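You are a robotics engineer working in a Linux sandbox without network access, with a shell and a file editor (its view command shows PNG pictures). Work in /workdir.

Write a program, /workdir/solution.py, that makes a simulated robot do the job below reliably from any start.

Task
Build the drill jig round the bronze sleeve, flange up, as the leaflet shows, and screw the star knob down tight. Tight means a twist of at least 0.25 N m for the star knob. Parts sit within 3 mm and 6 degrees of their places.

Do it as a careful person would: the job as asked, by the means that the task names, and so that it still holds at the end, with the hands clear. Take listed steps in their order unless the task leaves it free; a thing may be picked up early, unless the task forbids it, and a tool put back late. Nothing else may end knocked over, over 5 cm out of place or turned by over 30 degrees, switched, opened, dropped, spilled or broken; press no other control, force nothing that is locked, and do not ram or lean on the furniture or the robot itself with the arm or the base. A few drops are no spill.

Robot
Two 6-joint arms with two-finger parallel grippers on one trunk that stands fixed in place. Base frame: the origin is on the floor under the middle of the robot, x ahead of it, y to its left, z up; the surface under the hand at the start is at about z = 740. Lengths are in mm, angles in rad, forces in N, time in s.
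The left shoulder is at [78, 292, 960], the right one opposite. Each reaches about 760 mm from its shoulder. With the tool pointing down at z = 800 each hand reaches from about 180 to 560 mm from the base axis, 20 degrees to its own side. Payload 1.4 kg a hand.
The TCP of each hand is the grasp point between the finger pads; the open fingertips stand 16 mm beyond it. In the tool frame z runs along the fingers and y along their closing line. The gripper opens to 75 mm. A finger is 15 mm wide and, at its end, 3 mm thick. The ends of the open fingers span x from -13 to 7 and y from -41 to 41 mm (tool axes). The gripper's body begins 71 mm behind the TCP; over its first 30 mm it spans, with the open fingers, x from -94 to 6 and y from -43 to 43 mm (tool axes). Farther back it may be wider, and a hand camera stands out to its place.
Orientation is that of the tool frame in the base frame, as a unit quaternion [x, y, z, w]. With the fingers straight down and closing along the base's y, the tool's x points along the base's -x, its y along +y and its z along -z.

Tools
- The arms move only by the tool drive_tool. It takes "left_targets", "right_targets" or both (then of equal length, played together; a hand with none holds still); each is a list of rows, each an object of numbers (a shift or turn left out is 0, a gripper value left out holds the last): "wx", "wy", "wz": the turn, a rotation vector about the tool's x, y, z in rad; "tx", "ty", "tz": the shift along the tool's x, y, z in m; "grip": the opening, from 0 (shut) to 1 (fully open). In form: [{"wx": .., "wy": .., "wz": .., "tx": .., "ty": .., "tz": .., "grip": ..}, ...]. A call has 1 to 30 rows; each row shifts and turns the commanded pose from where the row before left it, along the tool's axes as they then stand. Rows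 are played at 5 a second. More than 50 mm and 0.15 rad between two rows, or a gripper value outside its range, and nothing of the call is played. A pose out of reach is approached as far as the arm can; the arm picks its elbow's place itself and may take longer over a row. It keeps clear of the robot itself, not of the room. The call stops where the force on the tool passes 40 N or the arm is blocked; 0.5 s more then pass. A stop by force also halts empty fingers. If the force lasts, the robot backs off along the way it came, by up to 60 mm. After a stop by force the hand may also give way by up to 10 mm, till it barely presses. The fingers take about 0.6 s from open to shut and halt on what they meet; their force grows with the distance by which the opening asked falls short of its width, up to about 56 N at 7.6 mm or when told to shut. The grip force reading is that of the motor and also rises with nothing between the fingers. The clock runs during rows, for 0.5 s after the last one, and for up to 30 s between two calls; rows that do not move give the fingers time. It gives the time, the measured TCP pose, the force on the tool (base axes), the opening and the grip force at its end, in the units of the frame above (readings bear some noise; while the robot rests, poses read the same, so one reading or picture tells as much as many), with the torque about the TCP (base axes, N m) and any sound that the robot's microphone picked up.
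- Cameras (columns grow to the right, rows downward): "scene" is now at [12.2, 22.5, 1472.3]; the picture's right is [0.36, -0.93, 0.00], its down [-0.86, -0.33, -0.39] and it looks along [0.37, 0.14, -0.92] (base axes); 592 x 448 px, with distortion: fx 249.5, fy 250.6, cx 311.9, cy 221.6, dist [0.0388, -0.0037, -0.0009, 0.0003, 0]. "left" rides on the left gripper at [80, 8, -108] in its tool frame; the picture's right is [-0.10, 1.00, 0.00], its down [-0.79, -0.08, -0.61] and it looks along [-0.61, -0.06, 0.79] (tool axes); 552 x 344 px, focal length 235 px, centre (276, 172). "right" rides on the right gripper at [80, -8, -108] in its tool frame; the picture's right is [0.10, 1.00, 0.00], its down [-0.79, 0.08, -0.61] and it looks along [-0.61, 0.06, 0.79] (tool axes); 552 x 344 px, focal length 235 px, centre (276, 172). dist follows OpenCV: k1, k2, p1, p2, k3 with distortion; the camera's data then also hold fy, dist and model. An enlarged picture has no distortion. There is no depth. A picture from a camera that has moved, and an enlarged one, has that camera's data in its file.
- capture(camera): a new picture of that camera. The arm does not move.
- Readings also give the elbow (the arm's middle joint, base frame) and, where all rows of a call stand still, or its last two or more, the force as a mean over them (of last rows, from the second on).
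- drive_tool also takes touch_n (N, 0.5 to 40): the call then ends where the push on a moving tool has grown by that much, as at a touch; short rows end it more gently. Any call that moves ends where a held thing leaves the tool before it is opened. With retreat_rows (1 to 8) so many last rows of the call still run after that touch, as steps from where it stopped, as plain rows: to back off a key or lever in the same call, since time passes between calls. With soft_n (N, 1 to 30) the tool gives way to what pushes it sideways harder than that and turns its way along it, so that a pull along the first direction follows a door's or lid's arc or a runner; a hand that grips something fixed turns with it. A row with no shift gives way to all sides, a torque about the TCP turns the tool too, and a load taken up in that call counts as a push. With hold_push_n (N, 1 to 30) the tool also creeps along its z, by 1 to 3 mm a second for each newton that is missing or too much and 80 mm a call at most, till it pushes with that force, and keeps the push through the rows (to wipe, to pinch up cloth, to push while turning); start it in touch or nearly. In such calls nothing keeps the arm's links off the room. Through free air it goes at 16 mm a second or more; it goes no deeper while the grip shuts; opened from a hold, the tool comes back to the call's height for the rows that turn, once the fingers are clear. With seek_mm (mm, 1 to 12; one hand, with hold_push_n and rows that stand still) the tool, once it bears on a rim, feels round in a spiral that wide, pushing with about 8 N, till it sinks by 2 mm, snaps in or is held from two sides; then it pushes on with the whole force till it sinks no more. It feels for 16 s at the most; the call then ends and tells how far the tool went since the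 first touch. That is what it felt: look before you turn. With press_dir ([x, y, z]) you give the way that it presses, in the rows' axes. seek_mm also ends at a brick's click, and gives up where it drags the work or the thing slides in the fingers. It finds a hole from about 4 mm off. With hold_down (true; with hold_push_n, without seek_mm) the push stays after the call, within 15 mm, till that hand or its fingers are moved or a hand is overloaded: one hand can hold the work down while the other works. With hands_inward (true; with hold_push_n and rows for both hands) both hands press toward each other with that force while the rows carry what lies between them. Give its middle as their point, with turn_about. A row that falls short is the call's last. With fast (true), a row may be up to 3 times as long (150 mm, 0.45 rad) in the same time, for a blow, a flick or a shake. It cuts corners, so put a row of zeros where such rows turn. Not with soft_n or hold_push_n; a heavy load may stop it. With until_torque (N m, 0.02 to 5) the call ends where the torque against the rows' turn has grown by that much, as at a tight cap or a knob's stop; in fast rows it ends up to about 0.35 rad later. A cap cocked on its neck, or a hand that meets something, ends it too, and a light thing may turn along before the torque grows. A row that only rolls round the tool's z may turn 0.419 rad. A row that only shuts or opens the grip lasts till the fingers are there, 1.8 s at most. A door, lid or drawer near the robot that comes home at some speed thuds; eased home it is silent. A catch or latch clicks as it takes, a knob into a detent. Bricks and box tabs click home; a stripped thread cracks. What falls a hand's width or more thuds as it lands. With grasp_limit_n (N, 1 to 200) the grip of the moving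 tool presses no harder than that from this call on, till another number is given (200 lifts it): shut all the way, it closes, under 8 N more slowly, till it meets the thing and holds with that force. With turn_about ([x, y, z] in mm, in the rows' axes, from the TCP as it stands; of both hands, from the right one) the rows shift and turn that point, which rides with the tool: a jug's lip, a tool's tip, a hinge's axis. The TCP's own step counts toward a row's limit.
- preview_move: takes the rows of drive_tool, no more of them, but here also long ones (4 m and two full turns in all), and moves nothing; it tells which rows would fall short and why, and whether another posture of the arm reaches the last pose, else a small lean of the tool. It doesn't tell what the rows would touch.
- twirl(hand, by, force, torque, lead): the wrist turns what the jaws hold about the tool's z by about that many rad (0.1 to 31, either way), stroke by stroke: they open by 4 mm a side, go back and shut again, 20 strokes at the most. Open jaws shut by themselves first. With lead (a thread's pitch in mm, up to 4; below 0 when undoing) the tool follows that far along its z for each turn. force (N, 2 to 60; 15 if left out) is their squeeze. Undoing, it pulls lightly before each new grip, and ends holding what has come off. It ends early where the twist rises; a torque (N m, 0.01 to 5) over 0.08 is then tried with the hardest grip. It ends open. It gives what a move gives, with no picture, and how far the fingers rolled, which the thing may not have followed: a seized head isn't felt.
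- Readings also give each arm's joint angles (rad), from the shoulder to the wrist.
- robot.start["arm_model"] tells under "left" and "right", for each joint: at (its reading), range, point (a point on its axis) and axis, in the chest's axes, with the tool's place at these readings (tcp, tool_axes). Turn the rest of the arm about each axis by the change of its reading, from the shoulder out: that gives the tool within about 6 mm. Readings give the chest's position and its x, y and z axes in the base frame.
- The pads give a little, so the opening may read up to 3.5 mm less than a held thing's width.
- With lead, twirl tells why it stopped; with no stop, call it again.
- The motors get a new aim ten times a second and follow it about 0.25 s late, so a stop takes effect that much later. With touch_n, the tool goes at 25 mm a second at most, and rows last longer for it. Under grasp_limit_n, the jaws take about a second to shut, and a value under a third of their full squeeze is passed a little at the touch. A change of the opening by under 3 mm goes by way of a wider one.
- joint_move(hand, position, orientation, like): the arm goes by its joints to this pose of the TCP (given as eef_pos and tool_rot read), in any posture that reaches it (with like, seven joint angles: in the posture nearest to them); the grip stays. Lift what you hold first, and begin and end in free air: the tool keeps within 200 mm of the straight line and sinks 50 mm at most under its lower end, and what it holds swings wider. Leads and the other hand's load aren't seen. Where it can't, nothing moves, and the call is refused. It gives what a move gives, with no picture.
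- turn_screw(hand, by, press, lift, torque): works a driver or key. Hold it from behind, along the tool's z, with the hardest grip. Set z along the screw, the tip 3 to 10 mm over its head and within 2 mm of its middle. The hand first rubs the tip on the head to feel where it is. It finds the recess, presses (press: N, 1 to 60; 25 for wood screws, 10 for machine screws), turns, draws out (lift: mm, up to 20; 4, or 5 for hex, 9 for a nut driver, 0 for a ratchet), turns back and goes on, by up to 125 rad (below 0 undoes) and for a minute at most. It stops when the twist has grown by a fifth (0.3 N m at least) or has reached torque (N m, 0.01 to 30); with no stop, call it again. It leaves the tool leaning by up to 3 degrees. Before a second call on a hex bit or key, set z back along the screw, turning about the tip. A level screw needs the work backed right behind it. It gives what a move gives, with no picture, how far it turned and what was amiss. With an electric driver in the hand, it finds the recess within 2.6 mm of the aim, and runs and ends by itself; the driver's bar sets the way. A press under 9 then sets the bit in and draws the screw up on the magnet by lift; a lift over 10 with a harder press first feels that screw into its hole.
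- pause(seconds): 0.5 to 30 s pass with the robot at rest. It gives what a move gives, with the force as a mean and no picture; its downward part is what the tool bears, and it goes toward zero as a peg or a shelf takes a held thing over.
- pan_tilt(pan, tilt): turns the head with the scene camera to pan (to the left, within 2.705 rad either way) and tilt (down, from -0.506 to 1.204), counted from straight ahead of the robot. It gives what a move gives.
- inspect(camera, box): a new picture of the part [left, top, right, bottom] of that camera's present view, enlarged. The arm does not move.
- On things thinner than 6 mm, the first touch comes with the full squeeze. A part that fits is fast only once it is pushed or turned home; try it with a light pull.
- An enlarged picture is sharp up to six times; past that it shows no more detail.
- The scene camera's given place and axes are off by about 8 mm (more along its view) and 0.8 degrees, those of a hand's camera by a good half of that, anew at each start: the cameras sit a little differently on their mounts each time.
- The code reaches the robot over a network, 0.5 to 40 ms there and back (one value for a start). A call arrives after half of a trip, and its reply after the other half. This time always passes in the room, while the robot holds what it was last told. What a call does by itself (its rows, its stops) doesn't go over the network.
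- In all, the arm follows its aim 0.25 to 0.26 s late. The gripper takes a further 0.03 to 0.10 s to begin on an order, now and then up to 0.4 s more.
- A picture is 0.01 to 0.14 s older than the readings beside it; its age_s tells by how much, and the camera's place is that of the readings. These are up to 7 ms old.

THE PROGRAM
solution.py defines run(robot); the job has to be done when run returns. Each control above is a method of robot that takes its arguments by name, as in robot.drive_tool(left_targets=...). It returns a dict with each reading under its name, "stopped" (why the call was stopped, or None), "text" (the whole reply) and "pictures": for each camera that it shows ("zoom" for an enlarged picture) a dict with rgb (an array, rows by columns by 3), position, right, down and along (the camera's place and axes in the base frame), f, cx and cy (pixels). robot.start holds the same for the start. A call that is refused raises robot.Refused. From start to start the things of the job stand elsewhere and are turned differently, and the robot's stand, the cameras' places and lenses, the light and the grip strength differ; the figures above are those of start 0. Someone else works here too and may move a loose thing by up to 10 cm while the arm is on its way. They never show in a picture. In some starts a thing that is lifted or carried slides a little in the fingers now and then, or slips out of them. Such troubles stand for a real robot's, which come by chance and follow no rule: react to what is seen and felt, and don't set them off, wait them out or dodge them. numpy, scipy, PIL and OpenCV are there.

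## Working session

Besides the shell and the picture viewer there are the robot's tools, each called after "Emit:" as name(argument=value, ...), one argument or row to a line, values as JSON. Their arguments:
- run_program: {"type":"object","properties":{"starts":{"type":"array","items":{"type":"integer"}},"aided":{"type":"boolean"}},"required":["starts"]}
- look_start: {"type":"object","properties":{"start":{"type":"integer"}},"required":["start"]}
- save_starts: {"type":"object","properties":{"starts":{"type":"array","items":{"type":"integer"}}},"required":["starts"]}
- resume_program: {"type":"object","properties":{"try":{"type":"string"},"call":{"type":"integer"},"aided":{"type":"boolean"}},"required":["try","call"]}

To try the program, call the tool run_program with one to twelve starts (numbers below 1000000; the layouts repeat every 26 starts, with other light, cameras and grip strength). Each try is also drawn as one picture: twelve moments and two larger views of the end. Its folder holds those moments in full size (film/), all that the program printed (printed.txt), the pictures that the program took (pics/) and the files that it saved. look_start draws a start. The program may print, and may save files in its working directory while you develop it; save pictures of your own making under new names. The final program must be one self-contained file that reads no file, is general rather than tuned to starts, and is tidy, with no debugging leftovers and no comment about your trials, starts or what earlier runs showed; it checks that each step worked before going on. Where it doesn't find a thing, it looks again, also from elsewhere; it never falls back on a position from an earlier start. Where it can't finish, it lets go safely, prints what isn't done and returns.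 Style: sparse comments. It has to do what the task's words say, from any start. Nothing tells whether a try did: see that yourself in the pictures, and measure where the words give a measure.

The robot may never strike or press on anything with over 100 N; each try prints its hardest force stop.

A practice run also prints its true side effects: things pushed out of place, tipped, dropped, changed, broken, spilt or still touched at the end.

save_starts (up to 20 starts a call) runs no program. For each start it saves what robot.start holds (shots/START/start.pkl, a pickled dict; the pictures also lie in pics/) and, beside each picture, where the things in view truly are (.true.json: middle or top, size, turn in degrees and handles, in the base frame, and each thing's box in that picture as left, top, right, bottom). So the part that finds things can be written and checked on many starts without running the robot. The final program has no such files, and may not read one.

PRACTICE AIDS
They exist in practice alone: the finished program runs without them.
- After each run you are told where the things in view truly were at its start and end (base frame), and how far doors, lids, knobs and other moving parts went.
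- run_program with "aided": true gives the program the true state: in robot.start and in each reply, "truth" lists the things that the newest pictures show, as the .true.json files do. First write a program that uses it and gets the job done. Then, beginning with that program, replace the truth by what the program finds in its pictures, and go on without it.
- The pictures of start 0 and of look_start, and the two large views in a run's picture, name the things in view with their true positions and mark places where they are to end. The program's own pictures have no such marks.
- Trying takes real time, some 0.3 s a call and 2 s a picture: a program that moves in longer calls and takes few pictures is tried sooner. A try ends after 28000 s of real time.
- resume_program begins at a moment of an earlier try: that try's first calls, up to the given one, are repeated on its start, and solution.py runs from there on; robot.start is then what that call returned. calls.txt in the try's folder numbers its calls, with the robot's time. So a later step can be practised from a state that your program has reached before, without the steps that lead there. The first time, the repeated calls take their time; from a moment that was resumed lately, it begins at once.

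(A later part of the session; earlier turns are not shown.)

```bash
cd /workdir/dev; sed -n 420,1000p job.py
```

```text
            if fit.support > needed:
                return D[2, 3], yaw_of(D)
        return None

    def released_at(self):
        seen = self.height_seen(self.part()[2, 3], self.step.seat)
        if seen is None:
            raise Setback(f"the {self.step.kind} is not seen in its place")
        return seen

    def take_again(self, z, spin):
        self.yaw += wrap(spin, self.thing.period or 1e-3)
        self.arm.settle(self.tool(z), PINCH, 1.0, 1.5, first=1.2)
        self.arm.grip(self.thing.gape(8))
        self.arm.grip(0)
        self.arm.load = self.load
        self.job.check_hold(self.arm)

    def resume(self):
        """Finish with a part that may have been left on its pin or in its hole; tells whether it was there."""
        arm, step = self.arm, self.step
        self.thing.T, self.fixture.doubt, arm.opening = self.place(step.seat), max(self.fixture.doubt, 6.0), 75
        self.job.travel(arm, self.tool(look_height(step) + 15))
        seen = self.height_seen()
        if seen is None:
            return False
        if step.kind == "knob" or seen[0] > step.seat + 2:
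            arm.opening = self.thing.gape(16)
            arm.ease(self.tool(seen[0] + 9), 4.0)
            self.take_again(*seen)
            self.finish()
        return True

    def seat(self):
        """Push the part home and let go of it."""
        arm, seat = self.arm, self.step.seat
        arm.ease(self.tool(seat + 4), 3.0, force=self.weight * UP)
        for push in (2, 7, 14):
            arm.ease(self.tool(seat - 2), 1.5, 1.2 + push / 20, force=-push * UP)
            print("  seat push", push, self.part()[:3, 3] - seat * UP)  #D
            if self.part()[2, 3] > seat + 4 and self.look(True)[2, 3] > seat + 4:
                continue
            felt = self.part()[2, 3]
            self.job.let_go(arm, self.thing)
            seen = self.released_at()[0]
            if min(seen, (seen + felt) / 2) < seat + 2:
                return
            arm.grip(0)
            arm.load = self.load
        raise Setback(f"the {self.step.kind} sticks")

    def stroke_range(self, z):
        """The yaws between which the hand can turn the knob."""
        others, ends = self.job.nearby(self.fixture.T[:3, 3], self.fixture), []
        for sense in (-1, 1):
            for a in sense * np.arange(0, 4.5, 0.06):
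                T = self.load.tool(self.place(z) @ pose(rz(a)))
                if self.arm.solve(T, np.r_[np.full(5, 0.02), 0.15]) is None or clearance(T, 75, others) < 15:
                    break
            ends.append(self.yaw + a - 0.06 * sense)
        return ends

    def turning(self, z, end, pace):
        """The joints' way round the stud from the present yaw to end."""
        turns = np.linspace(0, end - self.yaw, 2 + int(abs(end - self.yaw) / pace))[1:]
        return [self.arm.nearest(self.load.tool(self.place(z) @ pose(rz(a)))) for a in turns]

    def twist(self):
        """The torque in N m with which the soft wrist, lagging behind its order, turns the knob clockwise."""
        arm = self.arm
        order = fk(arm.hand, ik(arm.hand, arm.order, STRETCHED) - arm.trim)
        return -rotvec(order[:3, :3] @ arm.read_pose()[:3, :3].T)[2] * STIFFNESS[5] / 1000

    def torque(self):
        """The clockwise torque on the knob as the motors tell it, their friction included."""
        return self.arm.reply[self.arm.hand + "_torque"][2]

    def turn(self, z, end):
        """Turn the held knob clockwise to the yaw end; tells whether it came tight on the way."""
        arm, near, firm = self.arm, False, self.yaw
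        while self.yaw > end + 0.12:
            if near:
                arm.play(self.turning(z, self.yaw - 0.075 - 0.1 * min(self.torque(), 0.5), 0.2) * 4, force=-1 * UP)
            else:
                near = not arm.play(self.turning(z, end, 0.06)[:15], force=-3 * UP, until_torque=0.2)
            self.job.check_hold(arm)
            self.yaw += wrap(yaw_of(self.part()))
            print("  turn", near, "%.2f" % self.twist(), "%.3f" % self.yaw, self.part()[:3, 3], arm.reply[arm.hand + "_torque"], arm.width())  #D
            least = min(self.torque(), self.twist())
            firm = firm if least > 0.42 else self.yaw
            if least > TIGHT or firm - self.yaw > 0.5:
                return True
            near = self.torque() > 0.2 or (near and arm.reply["stopped"] is not None)
        return False

    def screw(self):
        """Turn the knob down stroke by stroke till it is tight."""
        arm, knob = self.arm, self.thing
        z, self.load.threaded = self.part()[2, 3], True
        low, high = self.stroke_range(z)
        print("  strokes", low, self.yaw, high)  #D
        if high - low < knob.period + 0.15:
            raise Setback("the hand has no room to turn the knob")
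        for _ in range(40):
            tight = self.turn(z, low)
            self.job.let_go(arm, knob)
            arm.grip(75)
            self.load.grasp = grasp_for(knob, 0.0)
            if not tight:
                back = self.yaw + knob.period * int((high - self.yaw) / knob.period)
                arm.play(self.turning(z, back, 0.12))
                self.yaw = back
                arm.settle(self.tool(z), PINCH, 1.5, 2.0, first=1.3)
            z, spin = self.released_at()
            if tight and z > self.step.seat + 2.5:
                raise Setback("the knob binds before it is down")
            if tight:
                return
            self.take_again(z, spin)
        raise Setback("the knob does not come tight")


# ---- The job ----

class Job(Handler):
    """Works through the leaflet's steps; `pending` tells that a part may be on the jig but not yet home."""

    def carry(self, choose, things, may_drag=True):
        """Make the best move that choose(thing, arms) gives, weighed anew once the hand has seen the part."""
        moves = [choose(thing, self.arms) for thing in things]
        move = cheapest(m for m in moves if m and m.thing.lying()) or cheapest(moves)
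        if may_drag and (move is None or (move.cost > 10 and move.thing.shape.height < 20)):
            drag = cheapest(self.best_drag(thing) for thing in things)
            if drag:
                return self.bring_part(drag)
        if move is None:
            raise Setback(f"there is no way to move the {things[0].kind}")
        if not self.use(move.arm):
            return
        arm, thing = move.arm, move.thing
        self.trying = thing.kind, arm.hand, move.lean
        self.regard(arm, thing, holding(thing, self.best_pick(arm, thing, move.lean)))
        move = choose(thing, [arm])
        if not move:
            return
        print(thing.kind, arm.hand, "cost %.1f" % move.cost, np.degrees([move.lean, yaw_of(move.turn)]), move.spot is not None and (move.spot[:2, 3], move.spot[:3, 2]), "t", arm.reply["clock"])  #D
        self.trying, way = (thing.kind, arm.hand, move.lean), self.best_pick(arm, thing, move.lean)
        if not self.close_in(arm, thing, way):
            return
        self.pending = False
        self.lift(arm, thing, way)
        if move.spot is None:
            fitting = Fitting(self, arm, arm.load, STEPS[self.done], self.jig, move.turn, grasp_for(thing, move.lean))
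            fitting.approach()
            self.pending = True
            fitting.finish()
            self.mark_fitted(arm)
        else:
            self.put_down(arm, move.spot)
        self.trying = None

    def clear_of_jig(self, arm):
        self.withdraw(arm, max(self.jig.T[2, 3] + STUD_TOP + 35 - arm.target()[2, 3], 40))

    def mark_fitted(self, arm):
        step = STEPS[self.done]
        self.done, self.pending = self.done + 1, False
        self.jig.shape = built(self.done)
        if step.kind in ("sleeve", "plate"):
            self.jig.width, tips, self.jig.period = GRIPS[step.kind]
            self.jig.tips = step.seat + tips
        self.clear_of_jig(arm)

    def clear(self, area, blockers):
        self.carry(lambda thing, arms: self.best_clearing(thing, arms, area), blockers, False)

    def bring_part(self, drag):
        print("drag", drag.thing.kind, drag.arm.hand, "cost %.1f" % drag.cost, drag.shift, drag.axes[:, 2], [t.kind for t in drag.blockers])  #D
        if drag.blockers:
            self.clear(swept(drag.thing, drag.shift), drag.blockers)
        elif self.use(drag.arm):
            self.drag(drag.arm, drag.thing, drag.axes, drag.shift)
            self.survey()

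    def bring_jig(self):
        """Slide the jig to where the arms can work on it, after clearing its way."""
        plan = self.best_slide()
        if plan is None:
            self.anchored = True
            return
        shift, way, blockers = plan
        print("slide", shift, way.arm.hand, np.degrees([way.lean, yaw_of(way.turn)]), [t.kind for t in blockers])  #D
        if blockers:
            self.clear(swept(self.jig, shift), blockers)
        elif self.use(way.arm):
            self.regard(way.arm, self.jig, holding(self.jig, way))
            if self.close_in(way.arm, self.jig, way):
                self.slide(way.arm, way, shift)

    def advance(self):
        """One move toward the next step."""
        step = STEPS[self.done]
        if step.kind in self.missing():
            self.hunt(step.kind)
        if not self.anchored and not self.jig_in_reach():
            return self.bring_jig()
        self.carry(lambda thing, arms: self.best_move(step, thing, arms), self.of_kind(step.kind))

    def resume(self):
        """See whether the part that was being fitted has stayed on the jig, and if so finish with it."""
        step = STEPS[self.done]
        thing, things = Thing(step.kind, np.eye(4)), self.things
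        self.things = [t for t in things
                       if t.kind != step.kind or np.hypot(*(t.middle() - self.jig.middle())[:2]) > 130]
        way = cheapest(w._replace(cost=w.cost + self.grudges[step.kind, w.arm.hand, w.lean])
                       for w in self.ways_to_fit(thing, step))
        if way is not None:
            self.use(way.arm)
            self.trying, grasp = (step.kind, way.arm.hand, way.lean), grasp_for(thing, way.lean)
            there = Fitting(self, way.arm, Load(thing, grasp), step, self.jig, way.turn, grasp).resume()
            self.trying = None
            if there:
                self.mark_fitted(way.arm)
                return self.survey()
        self.things = things

    def stow(self, arm):
        """Put the held part back on the table, or a pillar in its holder."""
        load, thing = arm.load, arm.load.thing
        thing.T, load.stowings = arm.pose() @ load.grasp, load.stowings + 1
        if self.pending or load.stowings > 1:
            self.pending = False
            rise = max(self.jig.T[2, 3] + STUD_TOP + 12 - thing.T[2, 3], 5)
            arm.ease(shifted(arm.pose(), rise * UP), 3.0, force=WEIGHTS[thing.kind] * UP)
        steps = [Step("pillar", x, 6, (20,)) for x in HOLDER_X if thing.kind == "pillar" and load.stowings == 1]
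        best = cheapest((*self.best_fit(arm, thing, load.grasp, step, holder), step, holder)
                        for holder in self.of_kind("holder") for step in steps)
        if best is None:
            return self.put_down(arm)
        fitting = Fitting(self, arm, load, best[2], best[3], best[1], load.grasp)
        fitting.approach()
        fitting.finish()
        self.withdraw(arm, 55)

    def empty_hands(self):
        for arm in self.arms:
            load, arm.load = arm.load, None
            if load:
                arm.play([arm.aim] * 5)
            if load and arm.width() > load.thing.width - 6:
                arm.load = load
                if load.threaded:
                    self.let_go(arm, load.thing)
                else:
                    self.stow(arm)
            arm.force = np.zeros(3)
        if self.pending and self.busy.target()[2, 3] < TABLE + STUD_TOP + 60:
            self.busy.grip(min(GRIPS[STEPS[self.done].kind][0] + 9, 75))
            self.clear_of_jig(self.busy)

    def take_bearings(self):
        self.empty_hands()
        self.survey()
        if "base" in self.missing():
            self.hunt("base")
        if self.pending:
            self.resume()

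    def attempt(self, action):
        """Tells whether the action went well; a way that came to nothing counts against being chosen again."""
        if self.trying:
            self.grudges[self.trying], self.trying = self.grudges[self.trying] + 1.5, None
        try:
            action()
        except (Setback, self.robot.Refused, ValueError) as trouble:
            print(f"Setback: {trouble}")
            print("SETBACK", trouble, self.busy and self.busy.reply["clock"], traceback.format_exc() if not isinstance(trouble, Setback) else "")  #D
            if isinstance(trouble, self.robot.Refused):
                for arm in self.arms:
                    arm.resync()
            return False
        finally:  #D
            flush()  #D
        return True

    def work(self):
        well, rounds = False, 0
        while self.done < len(STEPS) and rounds < PATIENCE:
            before = self.done
            well = self.attempt(self.advance if well else self.take_bearings)
            rounds = 0 if self.done > before else rounds + (1 if well else 2)
            if max(a.reply["clock"] for a in self.arms) > CAP: break  #D
        for _ in range(3):
            if self.attempt(self.empty_hands):
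                break
        for arm in self.arms:
            self.attempt(lambda: self.park(arm))
        if self.done < len(STEPS):
            print("Not done, still to be fitted:", ", ".join(step.kind for step in STEPS[self.done:]))
        else:
            print("Done: the jig is built and the knob is tight.")


def run(robot):
    Job(robot).work()
```

```bash
cd /workdir/dev; cat world.py; cat plan4.py; cat files.txt build.sh final.sh sub.py
```

```text
# ---- Surveying, moving about and calibrating ----

class Sighting:
    """The base as a hand's camera saw it; stand is its supposed pose with the doubt in mm and rad."""

    def __init__(self, pic, fit, stand):
        self.joints, self.in_camera, self.stand = pic.joints, inv(pic.place) @ fit.T, stand
        cov = 2 * fit.cov + np.diag([0.8, 0.8, 0.8, 0.003, 0.003, 0.003]) ** 2
        self.weight = np.linalg.inv(np.linalg.cholesky(cov))


def clearance(T, opening, points, load=None, floor=-np.inf):
    """Room between the hand at T, with its load (shape, pose in the hand), and the points and a floor."""
    local = (points - T[:3, 3]) @ T[:3, :3]
    local = local[(local[:, 2] < 160) & (np.abs(local[:, :2]) < 150).all(1)]
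    hand = hand_shape(int(opening))
    room = min(hand.distance(local), apply(T, hand.skin)[:, 2].min() - floor)
    if load:
        shape, grasp = load
        room = min(room, shape.distance(apply(inv(grasp), local)), apply(T @ grasp, shape.skin)[:, 2].min() - floor)
    return room


class Bench:
    """The two arms and what they know of the table."""

    def __init__(self, robot):
        self.robot = robot
        self.arms = [Arm(robot, hand) for hand in SIDE]
        self.things, self.hints = [], []
        self.table = self.jig = self.busy = self.trying = None
        self.done, self.slid, self.anchored, self.pending = 0, False, False, False
        self.grudges = Counter()

    def of_kind(self, kind):
        return [t for t in self.things if t.kind == kind]

    def obstacles(self, *but):
        """Points on all things; one that has gone astray may be anywhere near."""
        around = [np.zeros(3)] + [rz(a)[:, 0] * r for r in (50, 100) for a in np.arange(0, 6.2, np.pi / 4)]
        return np.vstack([np.zeros((0, 3))] + [t.points() + d for t in self.things if t not in but
                                               for d in (around if t.doubt == ASTRAY else around[:1])])

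    def covers(self, pic, arm, *but):
        """What may hide a thing in the arm's picture."""
        out = [(t.shape, t.T, 0.5 + t.doubt / 4) for t in self.things if t not in but and t.doubt < ASTRAY]
        if arm.load and arm.load.thing not in but:
            out.append((arm.load.thing.shape, pic.tool @ arm.load.grasp, 1.0))
        return out + [(hand_shape(int(round(arm.width())), False), pic.tool, 1.0)]

    def missing(self):
        kinds = ["base", "holder"] + [step.kind for step in STEPS[self.done:]]
        for thing in self.things:
            if thing.kind in kinds:
                kinds.remove(thing.kind)
        return kinds

    def take_stock(self, pics, **view):
        """Add the missing things that these pictures show."""
        top = TopView(pics, self.table, **view)
        if self.table is None:
            self.table = top.table()
        if not self.things:
            self.things = top.leaflet(self.table) or [t for t in self.hints if t.kind == "leaflet"]
        hands = [Thing("hand", arm.pose(), hand_shape(75)) for arm in self.arms]
        LOG.clear()  #D
        for thing in top.things(self.table, self.things, self.missing(), self.hints, hands):
            if thing.kind == "base" and self.jig:
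                self.jig.T, self.jig.doubt = thing.T, thing.doubt
            self.jig = self.jig or (thing if thing.kind == "base" else None)
            self.things.append(self.jig if thing.kind == "base" else thing)
        show_stock(self, top)  #D

    def survey(self, pan=0.1, anew=True):
        """Look over the table with the head's camera."""
        for arm in self.arms:
            self.park(arm)
        if anew:
            self.hints, self.things = [t for t in [self.jig] if t] + [t for t in self.things if t is not self.jig], []
        self.robot.pan_tilt(pan=pan, tilt=1.0)
        whole = Picture(self.robot.capture(camera="scene")["pictures"]["scene"])
        boxes = [[10, 10, *(whole.size - 10)]]
        for x in ((160, 480), (460, 820)):
            for y in ((-600, -240), (-260, 70), (50, 380), (360, 720)):
                uv = np.clip(whole.project(box(x, y, [TABLE])), 0, whole.size)
                boxes += [[*uv.min(0), *uv.max(0)]] if np.ptp(uv, axis=0).min() > 20 else []
        replies = (self.robot.inspect(camera="scene", box=[float(v) for v in b]) for b in boxes)
        self.take_stock([Picture(reply["pictures"]["zoom"]) for reply in replies])

    def hunt(self, kind):
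        """Look for a missing thing again, with the head turned and then with the hands' cameras."""
        for pan in (0.1, 0.7, -0.5):
            if kind in self.missing():
                self.survey(pan, anew=False)
        for arm in self.arms:
            for bearing, reach in ((-0.6, 520), (0.0, 520), (0.6, 520), (-0.7, 330), (0.3, 330)):
                target = np.r_[arm.shoulder + reach * rz(bearing * SIDE[arm.hand])[:2, 0], TABLE]
                q = next(self.viewpoints(arm, target, (380, 450), 50), None)
                if q is not None and kind in self.missing():
                    self.switch(arm)
                    self.travel(arm, fk(arm.hand, q))
                    pics = [arm.photo([u, v, u + 290, v + 180]) for u in (0, 262) for v in (0, 110)]
                    self.take_stock(pics, low=target[:2] - 300, high=target[:2] + 300)
        if kind in self.missing():
            raise Setback(f"the {kind} is nowhere to be seen")

    def switch(self, arm):
        """Only one arm works over the table at a time."""
        if self.busy not in (None, arm):
            self.park(self.busy)
            for thing in self.things:
                thing.doubt = max(thing.doubt, SCENE_DOUBT)
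        self.busy = arm

    def route(self, arm, end):
        """The lowest way to those joint angles that keeps clear of everything."""
        points, load = self.obstacles(), arm.load and (arm.load.thing.shape, arm.load.grasp)
        margin = 22.0 if arm.sightings else 45.0
        A, B = arm.target(), fk(arm.hand, end)

        def room(T):
            return clearance(T, max(arm.width(), arm.opening), points, load, TABLE + 12)

        ends = [(T[:3, 3], room(T) - 1.5) for T in (A, B)]
        best = None
        for level in TABLE + np.array([0, 60, 85, 110, 140, 170, 200, 240, 280, 330]):
            up, down = (arm.line(T, shifted(T, UP * max(level - T[2, 3], 0)), 20, np.clip(q[2], STRETCHED, 0.8))
                        for T, q in ((A, arm.aim), (B, end)))
            n = max(steps_between(fk(arm.hand, up[-1]), fk(arm.hand, down[-1]), 28, 0.11),
                    int(np.abs(up[-1] - down[-1]).max() / 0.1))
            path = up + list(np.linspace(up[-1], down[-1], n + 1)) + down[::-1] + [end]
            poses = [fk(arm.hand, q) for q in path]
            spare = min(room(T) - min([margin] + [r + 0.15 * np.linalg.norm(T[:3, 3] - p) for p, r in ends])
                        for U, V in zip([A] + poses, poses) for T in (blend(U, V, 0.5), V))
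            spare = min(spare, min(map(arm.trunk_room, path)) + 8)
            if best is None or spare > best[0] + 0.5:
                best = spare, path
            if spare >= 0:
                break
        if best[0] < 0: print("tight travel", round(best[0], 1))  #D
        return best[1]

    def travel(self, arm, goal):
        end = arm.nearest(goal)
        for _ in range(3):
            arrived = arm.play(self.route(arm, end))
            if not arrived and arm.reply["stopped"]:
                raise Setback("the hand met something on its way")
            if arrived or steps_between(arm.pose(), fk(arm.hand, end), 25, 0.15) == 1:
                break
        arm.check_order()

    def park(self, arm):
        side = SIDE[arm.hand]
        rest = pose(tool_axes(0.8 * side, 0.1), [215, 520 * side, 1000])
        if np.linalg.norm(arm.target()[:3, 3] - rest[:3, 3]) > 30:
            self.travel(arm, rest)

    def viewpoints(self, arm, target, distances, margin):
        """Joint angles from which the hand's camera sees the target well."""
        points = self.obstacles()
        toward = np.arctan2(*(target[:2] - arm.shoulder)[::-1])
        for distance in distances:
            for lean in np.radians([0, 12, -12, 25, 38]):
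                for turn in np.radians([0, 30, -30, 60, -60, 90, -90]):
                    R = tool_axes(toward + turn, lean)
                    T = pose(R, target - R @ (MOUNT[arm.hand][:3, 3] + distance * np.array([-0.42, 0, 0.91])))
                    q = arm.solve(T, 0.08)
                    if q is not None and clearance(T, 75, points, floor=TABLE + 20) > margin:
                        yield q

    def calibrate(self, arm, base, views=6):
        """Look at the base from several sides to learn how far the arm's readings are off."""
        def novelty(q):
            return min((np.linalg.norm((q - u) * [2, 1, 1, 1.5, 1.5, 0.8]) for u in used), default=-abs(q[5]))

        stand, used, lost, misses = [upright(base.T), 60.0, 0.1], [], False, 0
        for _ in range(views + 6):
            known = len(arm.sightings) >= 2 and not lost
            options = []
            for distances in ((250, 300), (350, 400), (450, 520), (600, 700)):
                if len(options) < 8 and (known or distances[0] > 300):
                    options += self.viewpoints(arm, apply(base.T, 50 * UP), distances, 25 if known else 50)
            if not options:
                break
            q = max(options, key=novelty)
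            used.append(q)
            self.travel(arm, fk(arm.hand, q))
            if arm.finger_mount is None and not arm.find_fingers():
                continue
            radius = 25 if known else 140
            pic = arm.zoom(base.points(), radius * 0.7)
            covers = self.covers(pic, arm, base)[0 if known else -1:]
            turns, lifts = ((0,), (0,)) if known else ((0, -0.1, 0.1, -0.2, 0.2), (0, -15, 15, -30, 30))
            poses = [base.T @ pose(rz(a), z * UP) for a in turns for z in lifts]
            fit = search(pic, base.shape, poses, radius, [20, 20, 20, 0.08, 0.08, 0.08], covers, 12, 5)
            keep("cal", pic, base.shape, fit.T, covers)  #D
            lost = fit.support < 0.55
            if lost:
                print("cal lost", fit.support)  #D
                misses += 1
                if misses > 2:
                    break
                continue
            arm.sightings.append(Sighting(pic, fit, stand))
            while arm.calibrate() > 7 and len(arm.sightings) > 1:
                print("dropping a sighting")  #D
                del arm.sightings[[s.stand is stand for s in arm.sightings].index(True)]
            seen = fk(arm.hand, pic.joints + arm.offsets) @ arm.mount @ inv(pic.place) @ fit.T
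            base.T = upright(seen)
            print("cal", arm.hand, "%.2f" % fit.support, "worst %.1f" % arm.calibrate(), np.degrees(arm.offsets), seen[:3, 3], np.degrees(seen[:2, 2]))  #D
            if sum(s.stand is stand for s in arm.sightings) >= views:
                return stand
        arm.sightings, base.doubt = [], ASTRAY
        raise Setback("the base was not seen")

    def use(self, arm):
        """Make this the working arm; tells whether it was ready for work."""
        self.switch(arm)
        if arm.sightings:
            return True
        surveyed = self.jig.T
        stand = self.calibrate(arm, self.jig)
        D = inv(surveyed) @ self.jig.T
        if np.hypot(*D[:2, 3]) > 45 or abs(yaw_of(D)) > 0.1:
            self.survey()
            surveyed = self.jig.T
        stand[:] = upright(surveyed), 7.0, 0.02
        arm.calibrate()
        print("calibrated", np.degrees(arm.offsets))  #D
        self.jig.T, self.jig.doubt = upright(surveyed), SCENE_DOUBT
        return False
"""plan4.py seed prob layouts: dry run of the whole plan, with things shoved at random"""
exec(open('off.py').read())
class Dry(Job):
    def use(s,arm): s.busy=arm; arm.sightings=[1]; return True
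    def survey(s,*a,**k): pass
    def regard(s,*a): pass
    def close_in(s,*a): return True
    def lift(s,arm,thing,way): s.things.remove(thing); arm.load=Load(thing,None); s.last=thing; s.log.append('%s%s%d'%(thing.kind[:3],arm.hand[0].upper(),round(np.degrees(way.lean))))
    def put_down(s,arm,spot):
        t=s.last; tl=min((0,)+LOOKS[t.kind].tilts,key=lambda a:abs(a-np.arccos(min(spot[2,2],1)))); t.T=settled(t.shape,spot,tl); s.things.append(t); s.log[-1]+='>'
    def slide(s,arm,way,shift): s.jig.T=shifted(s.jig.T,shift); s.slid=True; s.log.append('SLIDE')
    def drag(s,arm,thing,axes,shift): thing.T=shifted(thing.T,shift); s.log.append('DRAG(%s %d,%d lean %d)'%(thing.kind,*shift[:2],np.degrees(np.arccos(-axes[2,2]))))
    def clear_of_jig(s,arm): pass
Fitting.approach=Fitting.finish=lambda s:None
def print(*a,**k):
    if a and a[0] not in('slide','drag') and a[0] not in GRIPS: _print(*a,**k)
R.start['clock']=0
def make(k):
    j=Dry(R); j.table,th=pickle.load(open(f'lay{k}.pkl','rb')); j.things=[Thing(*a) for a in th]; j.jig=j.of_kind('base')[0]; j.log=[]
    return j
def free(j,t,gap):
    return t.shape.distance(apply(inv(t.T),j.obstacles(t)))>gap and all(o.shape.distance(apply(inv(o.T),t.points()))>gap for o in j.things if o is not t) and min(cv2.pointPolygonTest(j.table,(p[0],p[1]),True) for p in t.points()[::4])>10
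def reach(t): return min(np.hypot(t.T[0,3]-60,t.T[1,3]-s) for s in (300,-300))
rng=np.random.default_rng(int(sys.argv[1])); shove,fall=map(float,sys.argv[2].split(','))
for k in map(int,sys.argv[3:]):
    j=make(k); t0=time.time(); seen=-1; n=0
    while j.done<9:
        step=STEPS[j.done]; t=j.of_kind(step.kind)[0]
        if seen<j.done:
            seen=j.done; n=0; T0=t.T
            if step.kind!='pillar' and rng.random()<shove:
                while 1:
                    t.T=shifted(T0,rng.uniform(50,100)*rz(rng.uniform(0,6.28))[:,0])
                    if free(j,t,12) and reach(t)<712: break
                j.log.append('[shove %d]'%reach(t))
            elif step.kind not in('ring','plate') and rng.random()<fall:
                while 1:
                    tilt=rng.choice([a for a in LOOKS[t.kind].tilts if a!=1.36])
                    t.T=resting(t.shape,T0[:2,3]+rng.uniform(0,.5)*(j.jig.T[:2,3]-T0[:2,3])+rng.normal(size=2)*35,rng.uniform(0,6.28),tilt,spin=np.pi/6)
                    if free(j,t,.5): break
                j.log.append('[fall %.1f r%d gap %d]'%(tilt,reach(t),t.shape.distance(apply(inv(t.T),j.obstacles(t)))))
        try: j.advance(); n+=1
        except Setback as e: j.log.append('FAIL %s at %s'%(e,t.T[:2,3].round())); n=99
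        if n>12:
            j.log.append('FAIL'); j.things.remove(t); j.done+=1; j.jig.shape=built(j.done)
    _print(k,'%.0fs'%(time.time()-t0),' '.join(j.log),flush=True)
kin.py vis.py parts.py arm.py see.py world.py plan.py job.py dbg.py
#!/bin/bash
cd /workdir/dev; cat "$@" > ../solution.py; python3 -m pyflakes ../solution.py 2>/dev/null; python3 -c "import ast;ast.parse(open('../solution.py').read())"
#!/bin/bash
cd /workdir/dev; cat kin.py vis.py parts.py arm.py see.py world.py plan.py job.py | grep -v '#D$' > ${1:-/workdir/solution.py}; python3 unused.py ${1:-/workdir/solution.py}
def sub(path, pairs):
    s=open(path).read()
    for a,b in pairs:
        assert s.count(a)==1,(path,s.count(a),a)
        s=s.replace(a,b)
    open(path,'w').write(s)
def cut(path,start,end,new):
    s=open(path).read(); a=s.index(start); b=s.index(end,a) if end else len(s)
    open(path,'w').write(s[:a]+new+s[b:])
```

```bash
cd /workdir/dev; cat see.py; cat sv4.py sv2.py; ls ../runs/039_start302/pics | tail -30
```

```text
# ---- Finding things on the table ----

# Log brightness and log colour ratios (red, blue to green), all relative to the wooden table.
TINTS = {"wood": (0, 0, 0), "shade": (-0.6, 0, 0.03), "green": (-0.3, -0.34, 0.18), "black": (-0.9, -0.19, 0.35),
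         "bronze": (-0.4, 0.21, -0.23), "gold": (-0.45, 0.04, -0.55), "blue": (-0.33, -0.6, 0.85),
         "steel": (-0.15, -0.18, 0.3), "red": (-0.55, 0.85, 0.19), "white": (0.18, -0.14, 0.2)}
# Per kind: its tints, the thinnest and the least of them that counts (mm, square mm), the tilts it can lie at.
Look = namedtuple("Look", "tints thinnest least tilts")
LOOKS = {"base": Look(["green"], 9, 2500, ()), "holder": Look(["white", "steel"], 25, 4000, ()),
         "plate": Look(["blue"], 5, 2000, ()), "sleeve": Look(["bronze", "gold"], 9, 900, (1.33, np.pi)),
         "knob": Look(["red"], 5, 300, (0.94, 1.57, np.pi)), "ring": Look(["black"], 4, 250, (1.57,)),
         "pillar": Look(["steel", "white"], 3, 300, (1.57, 1.36)),
         "collar": Look(["steel", "white", "black"], 2, 120, (1.57,)), "bush": Look(["gold"], 2, 40, (1.57, np.pi))}
REVERSIBLE, SLABS = ("ring", "pillar", "collar"), ("base", "holder")
SWIVELS = {"knob": (0, -0.26, 0.26, 0.52), "plate": (0, -0.12, 0.12), "base": (0, -0.12, 0.12)}
SCENE_DOUBT, ASTRAY = 14.0, 100.0
MIDDLE = np.array([[[280, -300]], [[600, -300]], [[600, 400]], [[280, 400]]], np.float32)


def yaw_of(T):
    return np.arctan2(-T[0, 1], T[1, 1])


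def upright(T, z=TABLE):
    return pose(rz(yaw_of(T)), [T[0, 3], T[1, 3], z])


class Thing:
    """Something on the table; `doubt` is how many mm its place may be off."""

    def __init__(self, kind, T, shape=None):
        self.kind, self.shape, self.T, self.doubt = kind, shape or SHAPES[kind], T, SCENE_DOUBT
        self.width, self.tips, self.period = GRIPS.get(kind, (0, 0, np.pi))

    def points(self):
        return apply(self.T, self.shape.skin)

    def middle(self):
        return apply(self.T, UP * self.shape.height / 2)

    def standing(self):
        return self.T[2, 2] > 0.95

    def lying(self):
        return abs(self.T[2, 2]) < 0.95

    def plugged(self):
        """Whether it is a pillar that stands in a hole."""
        return self.kind == "pillar" and self.standing()

    def level(self):
        """Its pose with the y axis level, and without the small tilt that a fit leaves."""
        axis = self.T[:3, 2]
        if self.lying():
            return pose(rz(np.arctan2(axis[1], axis[0])) @ ry(np.arccos(axis[2])), self.T[:3, 3])
        return upright(self.T, self.T[2, 3]) @ pose(ry(np.pi * (axis[2] < 0)))

    def turns(self):
        """The turns of its level frame that leave it the same to the fingers."""
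        if not self.lying():
            return [pose(rz(a)) for a in np.arange(0, 6.28, self.period or np.pi / 12)]
        ends = [np.eye(4)] + [pose(ry(np.pi), self.shape.height * UP)] * (self.kind in REVERSIBLE)
        return [end @ pose(rz(a)) for end in ends for a in (0, np.pi)]

    def gape(self, spare):
        return min(self.width + spare + 5 * (self.kind == "knob" and self.lying()), 75)


def resting(shape, xy, yaw, tilt=0.0, level=TABLE, spin=0.0):
    """The shape lying on the level with its middle over xy."""
    R = rz(yaw) @ ry(tilt) @ rz(spin)
    return pose(R, np.r_[xy - R[:2, 2] * shape.height / 2, level - (shape.skin @ R[2]).min() * bool(tilt)])


def settled(shape, T, tilt):
    """Where a part that is let go of at T comes to rest at that tilt."""
    low = apply(T, shape.skin)[:, 2].min()
    if not tilt:
        return upright(T, min(T[2, 3], low))
    return resting(shape, apply(T, UP * shape.height / 2)[:2], np.arctan2(T[1, 2], T[0, 2]), tilt, low, np.pi / 6)


def fallen_fit(pic, kind, xy, levels, radius, covers):
    """The best fit of a part that lies or stands on its head near xy."""
    shape, fits = SHAPES[kind], [NO_FIT]
    for tilt in LOOKS[kind].tilts:
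        yaws = np.arange(0, 1.0 if kind == "knob" else 0.1, 0.26) if tilt == np.pi else np.arange(0, 6.2, np.pi / 12)
        yaws = yaws[:12] if kind in REVERSIBLE and tilt == 1.57 else yaws
        poses = [resting(shape, xy, a, tilt, z, np.pi / 6) for z in levels for a in yaws]
        give = 0.015 if tilt == np.pi else 0.06
        fits.append(search(pic, shape, poses, radius, [radius, radius, 6, give, give, 0.2], covers, slack=0.004))
    return max(fits, key=lambda f: f.support)


class TopView:
    """Pictures taken from one place, merged into a view straight down and sorted by tint."""

    def __init__(self, pics, table, low=(130, -700), high=(900, 780), scale=0.8):
        eye, self.scale = pics[0].place[:3, 3], scale
        cols, rows = (np.subtract(high, low)[::-1] / scale).astype(int)
        self.pic = Picture({"rgb": np.zeros((rows, cols, 3), np.uint8), "f": (eye[2] - TABLE) / scale,
                            "cx": (high[1] - eye[1]) / scale, "cy": (high[0] - eye[0]) / scale,
                            "right": [0, -1, 0], "down": [-1, 0, 0], "along": -UP, "position": eye})
        self.ground = np.full((rows, cols, 3), TABLE, np.float32)
        self.ground[..., 0] = high[0] - scale * (np.arange(rows)[:, None] + 0.5)
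        self.ground[..., 1] = high[1] - scale * (np.arange(cols) + 0.5)
        bands = [slice(k, k + 32) for k in range(0, rows, 32)]
        for band, pic in product(bands, pics):
            uv = pic.project(self.ground[band])
            seen = cv2.remap(pic.rgb, (uv - 0.5).astype(np.float32), None, cv2.INTER_LINEAR)
            np.copyto(self.pic.rgb[band], seen, where=pic.inside(uv, 2)[..., None])
        c = self.pic.channels(0.8)
        top = c[self.free(MIDDLE if table is None else table, [])][::5]
        wood = np.median(top[np.abs(top[:, 2] - np.percentile(top[:, 2], 25)) <= 0.1], 0) if len(top) > 100 else 0
        tints, weights = np.float32(list(TINTS.values())) + wood, np.float32([0.04, 1, 1])
        self.tint = np.vstack([np.uint8(np.argmin([np.square(c[b] - t) @ weights for t in tints], 0)) for b in bands])

    def near(self, shape, point):
        """As much of the picture as a search for the shape round a point needs."""
        return self.pic.around(point, int((min(np.ptp(shape.skin, axis=0).max(), 280) + 90) / self.scale))

    def mask(self, *tints):
        return np.isin(self.tint, [list(TINTS).index(t) for t in tints])

    def blobs(self, mask, thinnest, least):
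        """Table points of each large patch of the mask, the largest first."""
        disc = cv2.getStructuringElement(cv2.MORPH_ELLIPSE, (int(thinnest / self.scale) | 1,) * 2)
        mask = cv2.morphologyEx(mask.astype(np.uint8), cv2.MORPH_CLOSE, np.ones((3, 3), np.uint8))
        _, index, stats, _ = cv2.connectedComponentsWithStats(cv2.morphologyEx(mask, cv2.MORPH_OPEN, disc))
        order = [k for k in np.argsort(-stats[:, 4]) if k and stats[k, 4] * self.scale ** 2 > least]
        return [self.ground[index == k] for k in order[:8]]

    def table(self):
        """The table's outline."""
        patches = self.blobs(self.mask("wood", "shade"), 9, 30000)
        if not patches:
            raise Setback("the table is not seen")
        return cv2.convexHull(np.vstack(patches)[::7, :2].astype(np.float32))

    def free(self, table, things):
        """Where the picture shows the table top, well clear of the things."""
        mask = np.zeros(self.ground.shape[:2], np.uint8)
        cv2.fillConvexPoly(mask, self.pic.project(np.c_[table[:, 0], np.full(len(table), TABLE)]).astype(np.int32), 1)
        mask = (cv2.erode(mask, np.ones((7, 7), np.uint8)) > 0) & self.pic.rgb.any(2)
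        for thing in things:
            mask &= ~self.silhouette(thing, 20.0)
        return mask

    def silhouette(self, thing, margin):
        mask, uv, back = np.zeros(self.ground.shape[:2], bool), self.pic.project(thing.points()), inv(thing.T)
        (u0, v0), (u1, v1) = np.clip([uv.min(0) - 12 - 2 * margin, uv.max(0) + 12 + 2 * margin], 0, 4000).astype(int)
        ground = self.ground[v0:v1, u0:u1]
        hidden = thing.shape.hides(apply(back, self.pic.place[:3, 3]), apply(back, ground.reshape(-1, 3)), margin)
        mask[v0:v1, u0:u1] = hidden.reshape(ground.shape[:2])
        return mask

    def jig_mask(self, jig, tints):
        """Where the picture shows the jig's stud, or one of its parts that has one of these tints."""
        pieces = [Thing(step.kind, jig.T @ pose(p=[step.x, 0, step.seat])) for step in jig.shape.steps
                  if set(tints) & set(LOOKS[step.kind].tints)]
        return np.any([self.silhouette(t, 3.5) for t in pieces + [Thing("stud", jig.T, STUD)]], 0)

    def leaflet(self, table):
        """The stand with the leaflet, from the foot of the one large patch that is no wood."""
        shape = SHAPES["leaflet"]
        for patch in self.blobs(self.free(table, []) & ~self.mask("wood", "shade"), 60, 18000):
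            if np.ptp(patch[:, 1]) > 280 and patch[:, 0].min() > 450:
                foot = patch[patch[:, 0] < patch[:, 0].min() + 90].mean(0) - [45, 0, 0]
                poses = [pose(rz(a), foot) for a in np.arange(-0.4, 0.41, 0.04)]
                pic = self.near(shape, foot + 130 * UP)
                return [Thing("leaflet", search(pic, shape, poses, 110, [30, 30, 0.01, 1e-4, 1e-4, 0.1], reach=14).T)]
        return []

    def things(self, table, known, wanted, hints, hands):
        """The wanted things (a list of kinds) that the picture shows beside the known ones; hints were seen before."""
        free, found = self.free(table, hands + [t for t in known if t.kind == "leaflet"]), []
        masks = [(t, self.silhouette(t, 2.5)) for t in known]
        for kind, look in LOOKS.items():
            if kind not in wanted:
                continue
            earlier = [t for t in hints if t.kind == kind]
            shape = earlier[0].shape if earlier else SHAPES[kind]
            hiding = [(t.shape, t.T, 1.0) for t in known + found + hands]
            fits = [(0.1, search(self.near(shape, t.middle()), shape, [t.T], 30, [30, 30, 6, 0.01, 0.01, 0.1], hiding))
                    for t in earlier if t.doubt < ASTRAY and not t.plugged()]
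            for holder in [t for t in known + found if t.kind == "holder" and kind == "pillar"]:
                pic = self.near(holder.shape, holder.middle())
                fits += [(0.1, search(pic, shape, [T], 4, [3, 3, 2, 0.015, 0.015, 1e-4], hiding, 4, 1))
                         for T in (holder.T @ pose(p=[x, 0, 6]) for x in HOLDER_X)]
            if sum(f.support > 0.6 for _, f in fits) < wanted.count(kind):
                mask = free & self.mask(*look.tints)
                for thing, taken in masks:
                    mask &= ~(self.jig_mask(thing, look.tints) if thing.kind == "base" else taken)
                fits += [(0.0, self.fit_patch(kind, shape, patch, hiding, earlier))
                         for patch in self.blobs(mask, look.thinnest, look.least)
                         if len(patch) * self.scale ** 2 < 30 * look.least]
            rated = [(self.rate(thing, fit, hiding), bonus, thing)
                     for bonus, fit in fits for thing in [Thing(kind, fit.T, shape)]]
            for score, bonus, thing in sorted(rated, key=lambda r: -r[0] - r[1]):
                own = self.silhouette(thing, 0.0)
                apart = all(np.linalg.norm(thing.middle() - t.middle()) > 15
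                            and (t.kind != kind or taken[own].sum() < 0.6 * own.sum()) for t, taken in masks)
                lacking = [t.kind for t in found].count(kind) < wanted.count(kind)
                if score > 0.5 - 0.1 * thing.lying() and apart and lacking:
                    masks.append((thing, self.silhouette(thing, 2.5)))
                    if kind not in SLABS and not thing.plugged():
                        self.prop(thing, [t for t in known + found if t.kind in SLABS])
                    found.append(thing)
        return found

    def slid(self, thing, level):
        """The thing's pose, slid along the line of sight till it rests on that level."""
        eye, low = self.pic.place[:3, 3], thing.points()[:, 2].min() - 6 * thing.plugged()
        return shifted(thing.T, (thing.T[:3, 3] - eye) * (level - low) / (low - eye[2]))

    def prop(self, thing, slabs):
        """Raise a part that seems to be inside one of the slabs on to it."""
        for T in (self.slid(thing, TABLE + z) for z in (0, 6, 12, 20)):
            if all(t.shape.distance(apply(inv(t.T) @ T, thing.shape.skin)) > -5 for t in slabs):
                thing.T = T
                return

    def rate(self, thing, fit, hiding):
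        """Slide the thing on to the table; how well edges and tints bear it out."""
        eye, thing.T = self.pic.place[:3, 3], self.slid(thing, TABLE)
        tinted = ~self.mask("wood", "shade") if thing.kind == "base" else self.mask(*LOOKS[thing.kind].tints)
        own, band = self.silhouette(thing, -1.0), self.silhouette(thing, 7.0) & ~self.silhouette(thing, 2.0)
        shares = []
        for part in (own, band):
            points = self.pic.on_level(np.argwhere(part)[:, ::-1] + 0.5, thing.middle()[2] + 5)
            shown = ~np.any([shape.hides(apply(inv(T), eye), apply(inv(T), points), 1.0) for shape, T, _ in hiding], 0)
            shares.append((tinted[part] & shown).sum() / (shown.sum() + 0.15 * len(points) + 1))
        contrast = shares[0] - shares[1] * (not thing.standing())
        LOG.append((thing.kind, round(fit.support, 2), fit.seen, fit.T[:3, 3].round(), round(fit.T[2, 2], 1), contrast))  #D
        return (fit.support - 0.1 * (not thing.standing())) * min(1, contrast / 0.4) * (fit.seen > 15)

    def fit_patch(self, kind, shape, patch, hiding, earlier):
        """The best fit of a thing, standing or fallen, to a patch of its tint."""
        centre, (a, b), angle = cv2.minAreaRect(patch[:, :2].astype(np.float32))
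        yaw = np.radians(angle + 90 * (a < b))
        height = 15 if kind == "base" else 10 if kind == "pillar" else 0.6 * shape.height
        xy = self.pic.on_level(self.pic.project(np.r_[centre, TABLE]), TABLE + height)[:2]
        along = yaw + np.array([0, -0.1, 0.1])
        yaws = {"knob": np.arange(0, 1, 0.26), "plate": along, "holder": along,
                "base": yaw + np.array([0, -0.15, 0.15, -0.3, 0.3])}.get(kind, [0.0])
        if kind == "base" and earlier:
            yaws = yaw_of(earlier[0].T) + np.arange(-1.5, 1.51, 0.125)
        radius = 45 if kind in ("base", "holder", "pillar") else 16
        spread = [radius, radius, 6, 0.01, 0.01, 0.2 if len(yaws) > 1 else 1e-4]
        pic = self.near(shape, np.r_[xy, TABLE + shape.height / 2])
        best = search(pic, shape, [resting(shape, xy, a) for a in yaws], radius, spread, hiding)
        if best.support < 0.72 or kind == "pillar":
            fallen = fallen_fit(pic, kind, xy, [TABLE], radius, hiding)
            best = fallen if fallen.support > best.support + (-0.04 if kind == "pillar" else 0.04) else best
        return best
exec(open('sv2.py').read().split("if __name__")[0])
class RR: start={h+k:v for h,y in (('left',1),('right',-1)) for k,v in (('_tool_rot',Rot.from_matrix(tool_axes(.8*y,.1)).as_quat()),('_eef_pos',[215,520*y,1000]),('_gripper_width',75))}
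hands=[Thing('hand',Arm(RR,h).pose(),hand_shape(75)) for h in SIDE]
for run,b,n,ks,want in (('037_start278',(-7,308,111),3,(1,3,4),['pillar']),('033_start48',(-18,415,-231),2,(2,4),['pillar','pillar'])):
  S=surveys('/workdir/runs/'+run)
  for k in ks:
    LOG.clear(); p=TopView(pics_of(S[k]),None); tab=p.table(); lf=p.leaflet(tab)
    base=Thing('base',pose(rz(np.radians(b[0])),[b[1],b[2],740]),built(n))
    th=p.things(tab,lf,['base','holder','plate','knob','collar','bush','bush']+want,[base],hands)
    print(run,k,[(t.kind,*t.middle().round().tolist(),round(t.T[2,2],2)) for t in th if t.kind=='pillar'],len(th),[round(t.points()[:,2].min()) for t in th])
exec(open('off.py').read())
import glob,re,os
def surveys(run):
    fs=sorted(glob.glob(run+'/pics/*_zoom.json'),key=lambda f:int(os.path.basename(f).split('_')[0])); out=[]; last=None
    for f in fs:
        d=json.load(open(f)); n=int(os.path.basename(f).split('_')[0])
        if d['position'][2]<1400: continue
        if last is None or n!=last+1: out.append([])
        last=n; out[-1].append((f,d))
    return out
def pics_of(s): return [Picture({**d,'rgb':cv2.imread(f[:-5]+'.png')[...,::-1].copy()}) for f,d in s]
if __name__=='__main__':
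  for run in sys.argv[1:]:
    run='/workdir/runs/'+run; k=int(run.split('start')[1])%26
    t0=time.time(); LOG.clear()
    p=TopView(pics_of(surveys(run)[0]),None); tab=p.table(); lf=p.leaflet(tab)
    class RR: start={h+k:v for h,y in (('left',1),('right',-1)) for k,v in (('_tool_rot',Rot.from_matrix(tool_axes(.8*y,.1)).as_quat()),('_eef_pos',[215,520*y,1000]),('_gripper_width',75))}
    hands=[Thing('hand',Arm(RR,h).pose(),hand_shape(75)) for h in SIDE]
    want=['base','holder','plate','sleeve','knob','ring','pillar','pillar','collar','bush','bush']
    th=p.things(tab,lf,want,[],hands)
    miss=list(want)
    for t in th: miss.remove(t.kind)
    print(run[14:],'%.0fs'%(time.time()-t0),len(lf),'MISSING' if miss else '',miss,[t.kind for t in th if not t.standing()],' '.join('%s:%.2f/%.2f%s'%(l[0][:3],l[1],l[5],'' if l[4]>.9 else '(%.1f)'%(l[4])) for l in LOG if l[1]>.4 and l[5]>.15),flush=True)
467_zoom.json
467_zoom.png
468_zoom.json
468_zoom.png
469_zoom.json
469_zoom.png
470_zoom.json
470_zoom.png
471_zoom.json
471_zoom.png
473_scene.json
473_scene.png
474_zoom.json
474_zoom.png
475_zoom.json
475_zoom.png
476_zoom.json
476_zoom.png
477_zoom.json
477_zoom.png
478_zoom.json
478_zoom.png
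479_zoom.json
479_zoom.png
480_zoom.json
480_zoom.png
481_zoom.json
481_zoom.png
482_zoom.json
482_zoom.png
```

```bash
cd /workdir/dev; cat parts.py
```

```text
# ---- The parts, the leaflet's steps and the hand ----

PILLAR_X, BUSH_X, STUD_TOP, HOLDER_X = 56.0, 22.2, 148.0, (-84, -28, 28, 84)


def box(x, y, z):
    return np.array([(a, b, c) for a in x for b in y for c in z], float)


def clipped(length, width, cut):
    a, b = length / 2, width / 2
    half = [(a, cut - b), (a, b - cut), (a - cut, b), (cut - a, b)]
    return np.array(half + [(-x, -y) for x, y in half], float)


def drum(r, z0, z1, bevel, bore, mouth, shape=None):
    """A bored cylinder with bevelled rims."""
    s = (shape or Shape(z1)).tube(r, z0 + bevel, z1 - bevel, bore=bore)
    s.circle(r, z0 + bevel).circle(r, z1 - bevel).circle(r - bevel, z1, 0.5).circle(r - bevel, z0, 0.5)
    s.circle(bore + mouth, z1, 0.7).circle(bore, z1 - mouth)
    return s.circle(bore + mouth, z0, 0.7).circle(bore, z0 + mouth)


def base_shape():
    s, rim = Shape(120), clipped(160, 90, 12)
    s.slab(rim, 0, 19.4, [((x, 0), 6.7) for x in (-PILLAR_X, PILLAR_X)]).outline(rim, 19.4).outline(rim, 0.8, 0.5)
    for x in (-PILLAR_X, PILLAR_X):
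        s.circle(6.2, 19, 1, (x, 0)).circle(7.2, 20, 0.5, (x, 0))
    s.tube(9.6, 20, 87.5).circle(9.6, 20, 0.5).circle(9.6, 87.5).circle(6.5, 91, 0.5)
    return s.tube(5, 87.5, STUD_TOP - 1.2).circle(5, STUD_TOP - 1.2).circle(3.8, STUD_TOP)


def sleeve_shape():
    s = Shape(62).tube(16.8, 0.2, 49, bore=9.7).circle(16.8, 0.2).circle(11, 0, 0.7).circle(9.7, 1.3)
    return drum(29, 49, 62, 1, 9.7, 1.3, s)


def pillar_shape():
    s = Shape(101).tube(10.5, 13.6, 86.4).circle(10.5, 13.6).circle(10.5, 86.4)
    s.tube(6, 1.5, 13.6).circle(6, 1.5).circle(4.5, 0).circle(6, 13, 0.5)
    return s.tube(6, 86.4, 99.5).circle(6, 99.5).circle(4.5, 101).circle(6, 87.5, 0.5)


def plate_shape():
    holes = [((0, 0), 5.4)] + [((k * x, 0), r) for k in (1, -1) for x, r in ((PILLAR_X, 6.3), (BUSH_X, 5.2))]
    s, rim = Shape(12), clipped(144, 50, 8)
    s.slab(rim, 0.6, 11.4, holes).outline(rim, 11.4).outline(rim, 0.6)
    for xy, r in holes:
        s.circle(r, 10.7, 1, xy).circle(r + 1.3, 12, 0.5, xy).circle(r, 1.3, 1, xy)
    return s


def bush_shape():
    s = Shape(24).tube(5.2, 0.2, 11).circle(5.2, 0.2).circle(2.5, 0, 0.5)
    return drum(8.5, 11, 24, 0.6, 2.5, 1.5, s)


def knob_shape():
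    a = np.linspace(0, 2 * np.pi, 60, endpoint=False)
    star = (21 + 2 * np.cos(6 * a))[:, None] * np.c_[np.cos(a), np.sin(a)]
    s = Shape(26).outline(star, 25).outline(star, 13.1).tube(11.8, 0, 13.1, bore=5.3).circle(11.8, 0.5)
    s.circle(5.3, 25.5).circle(5.3, 0.5).tube(19, 13.1, 25, 0, bore=5.3)
    for lobe in star[::10]:
        s.tube(6, 13.1, 25, 0, xy=lobe * 16.8 / 23)
    return s


def holder_shape():
    rim = clipped(212, 50, 3.7)
    s = Shape(20).slab(rim, 0, 18.5).outline(rim, 18.5).outline(rim, 1.5, 0.5)
    for x in HOLDER_X:
        s.circle(6.5, 20, 1, (x, 0))
    return s


def leaflet_shape():
    face = np.array([[0, -210, 0], [0, 210, 0], [142, 210, 261], [142, -210, 261]], float)
    s = Shape(120).hull(np.vstack([face + [0.5, 0, 0], box([200], (-210, 210), [0])]))
    s.lines = [(a, b, 1.0) for a, b in zip(face, np.roll(face, -1, 0))]
    s.skin = np.array([(k * 14.2, y, k * 26.1) for k in np.arange(0, 10.1, 0.5) for y in range(-210, 211, 14)])
    return s


SHAPES = {"base": base_shape(), "ring": drum(21, 0, 12, 0.6, 10.2, 1.0), "sleeve": sleeve_shape(),
          "pillar": pillar_shape(), "plate": plate_shape(), "bush": bush_shape(),
          "collar": drum(12, 0, 26, 0.6, 5.3, 1.2), "knob": knob_shape(), "holder": holder_shape(),
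          "leaflet": leaflet_shape()}
STUD = Shape().tube(9.6, 20, 90).tube(5, 90, STUD_TOP)
# Per kind: width between the fingers, height of the fingertips over its foot, turn after which it looks the same.
GRIPS = {"base": (19, 68, 0), "ring": (42, 2.5, 0), "sleeve": (58, 47, 0), "pillar": (21, 62, 0),
         "plate": (50, 2.5, np.pi), "bush": (16, 13, 0), "collar": (24, 11, 0), "knob": (41, 11, np.pi / 3)}
WEIGHTS = {"base": 22.0, "ring": 1.0, "sleeve": 5.1, "pillar": 2.3,
           "plate": 2.2, "bush": 0.2, "collar": 0.7, "knob": 0.3}

# The leaflet's steps: kind, place on the base (x, height of its foot), heights where it has to find a hole or pin.
Step = namedtuple("Step", "kind x seat entries")
STEPS = [Step("ring", 0, 20, (STUD_TOP, 90)), Step("sleeve", 0, 32, (STUD_TOP, 90)),
         Step("pillar", PILLAR_X, 6, (20,)), Step("pillar", -PILLAR_X, 6, (20,)),
         Step("plate", 0, 94, (STUD_TOP, 107)), Step("bush", BUSH_X, 95, (106,)), Step("bush", -BUSH_X, 95, (106,)),
         Step("collar", 0, 106, (STUD_TOP,)), Step("knob", 0, 132, (STUD_TOP,))]


@lru_cache(maxsize=None)
def built(count):
    """The jig's shape after that many steps."""
    s = Shape(120).add(SHAPES["base"], (0, 0, 0))
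    for step in STEPS[:count]:
        s.add(SHAPES[step.kind], (step.x, 0, step.seat)).steps.append(step)
    return s


def look_height(step):
    """The height of a part's foot at which it and the fingers are clear of the jig wherever exactly that stands."""
    return max(step.entries[0] + 20, STUD_TOP + 15 - GRIPS[step.kind][1])


# A finger's outline as its camera sees it, for a shut gripper.
FINGER = np.array([[7.5, 21.3, -48], [7.1, 7.6, -14.6], [7.1, 2.6, 13], [6.4, 0, 13], [-3.7, 0, 13],
                   [-16.8, 0.1, -1.5], [-54.8, 2.8, -43]])


@lru_cache(maxsize=None)
def hand_shape(width, whole=True):
    """The fingers opened to that many mm, in the tool frame; if whole, with body, camera and wrist."""
    s = Shape()
    knuckle = box((-29, 7.1), (0, 7.6), [-14.6])
    for side in (1, -1):
        def placed(P):
            return (P + [0, width / 2, 0]) * [1, side, 1]
        s.hull(placed(np.vstack([box((-3.7, 7.1), (0, 2.8), [15 if whole else 13]), knuckle])))
        s.hull(placed(np.vstack([knuckle, box((-60, 7.5), (0, 21.3), [-48])])))
        s.hull(placed(np.vstack([box((-60, 7.5), (0, 21.3), [-48]), box((-92, 7.5), (0, 24), (-57, -70))])))
        s.lines += [(a, b, 1.0) for a, b in zip(placed(FINGER), placed(FINGER[1:]))]
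    if not whole:
        return s
    s.hull(box((-94, 7), (-45, 45), (-68, -101))).hull(box((-78, -10), (-36, 36), (-101, -270)))
    s.hull(box((-17, 80), (-14, 14), (-134, -117)))
    return s.hull(box((-13, 13), (-22, 22), (-14, 17)) @ ry(-0.66).T + [88, 0, -122])
```

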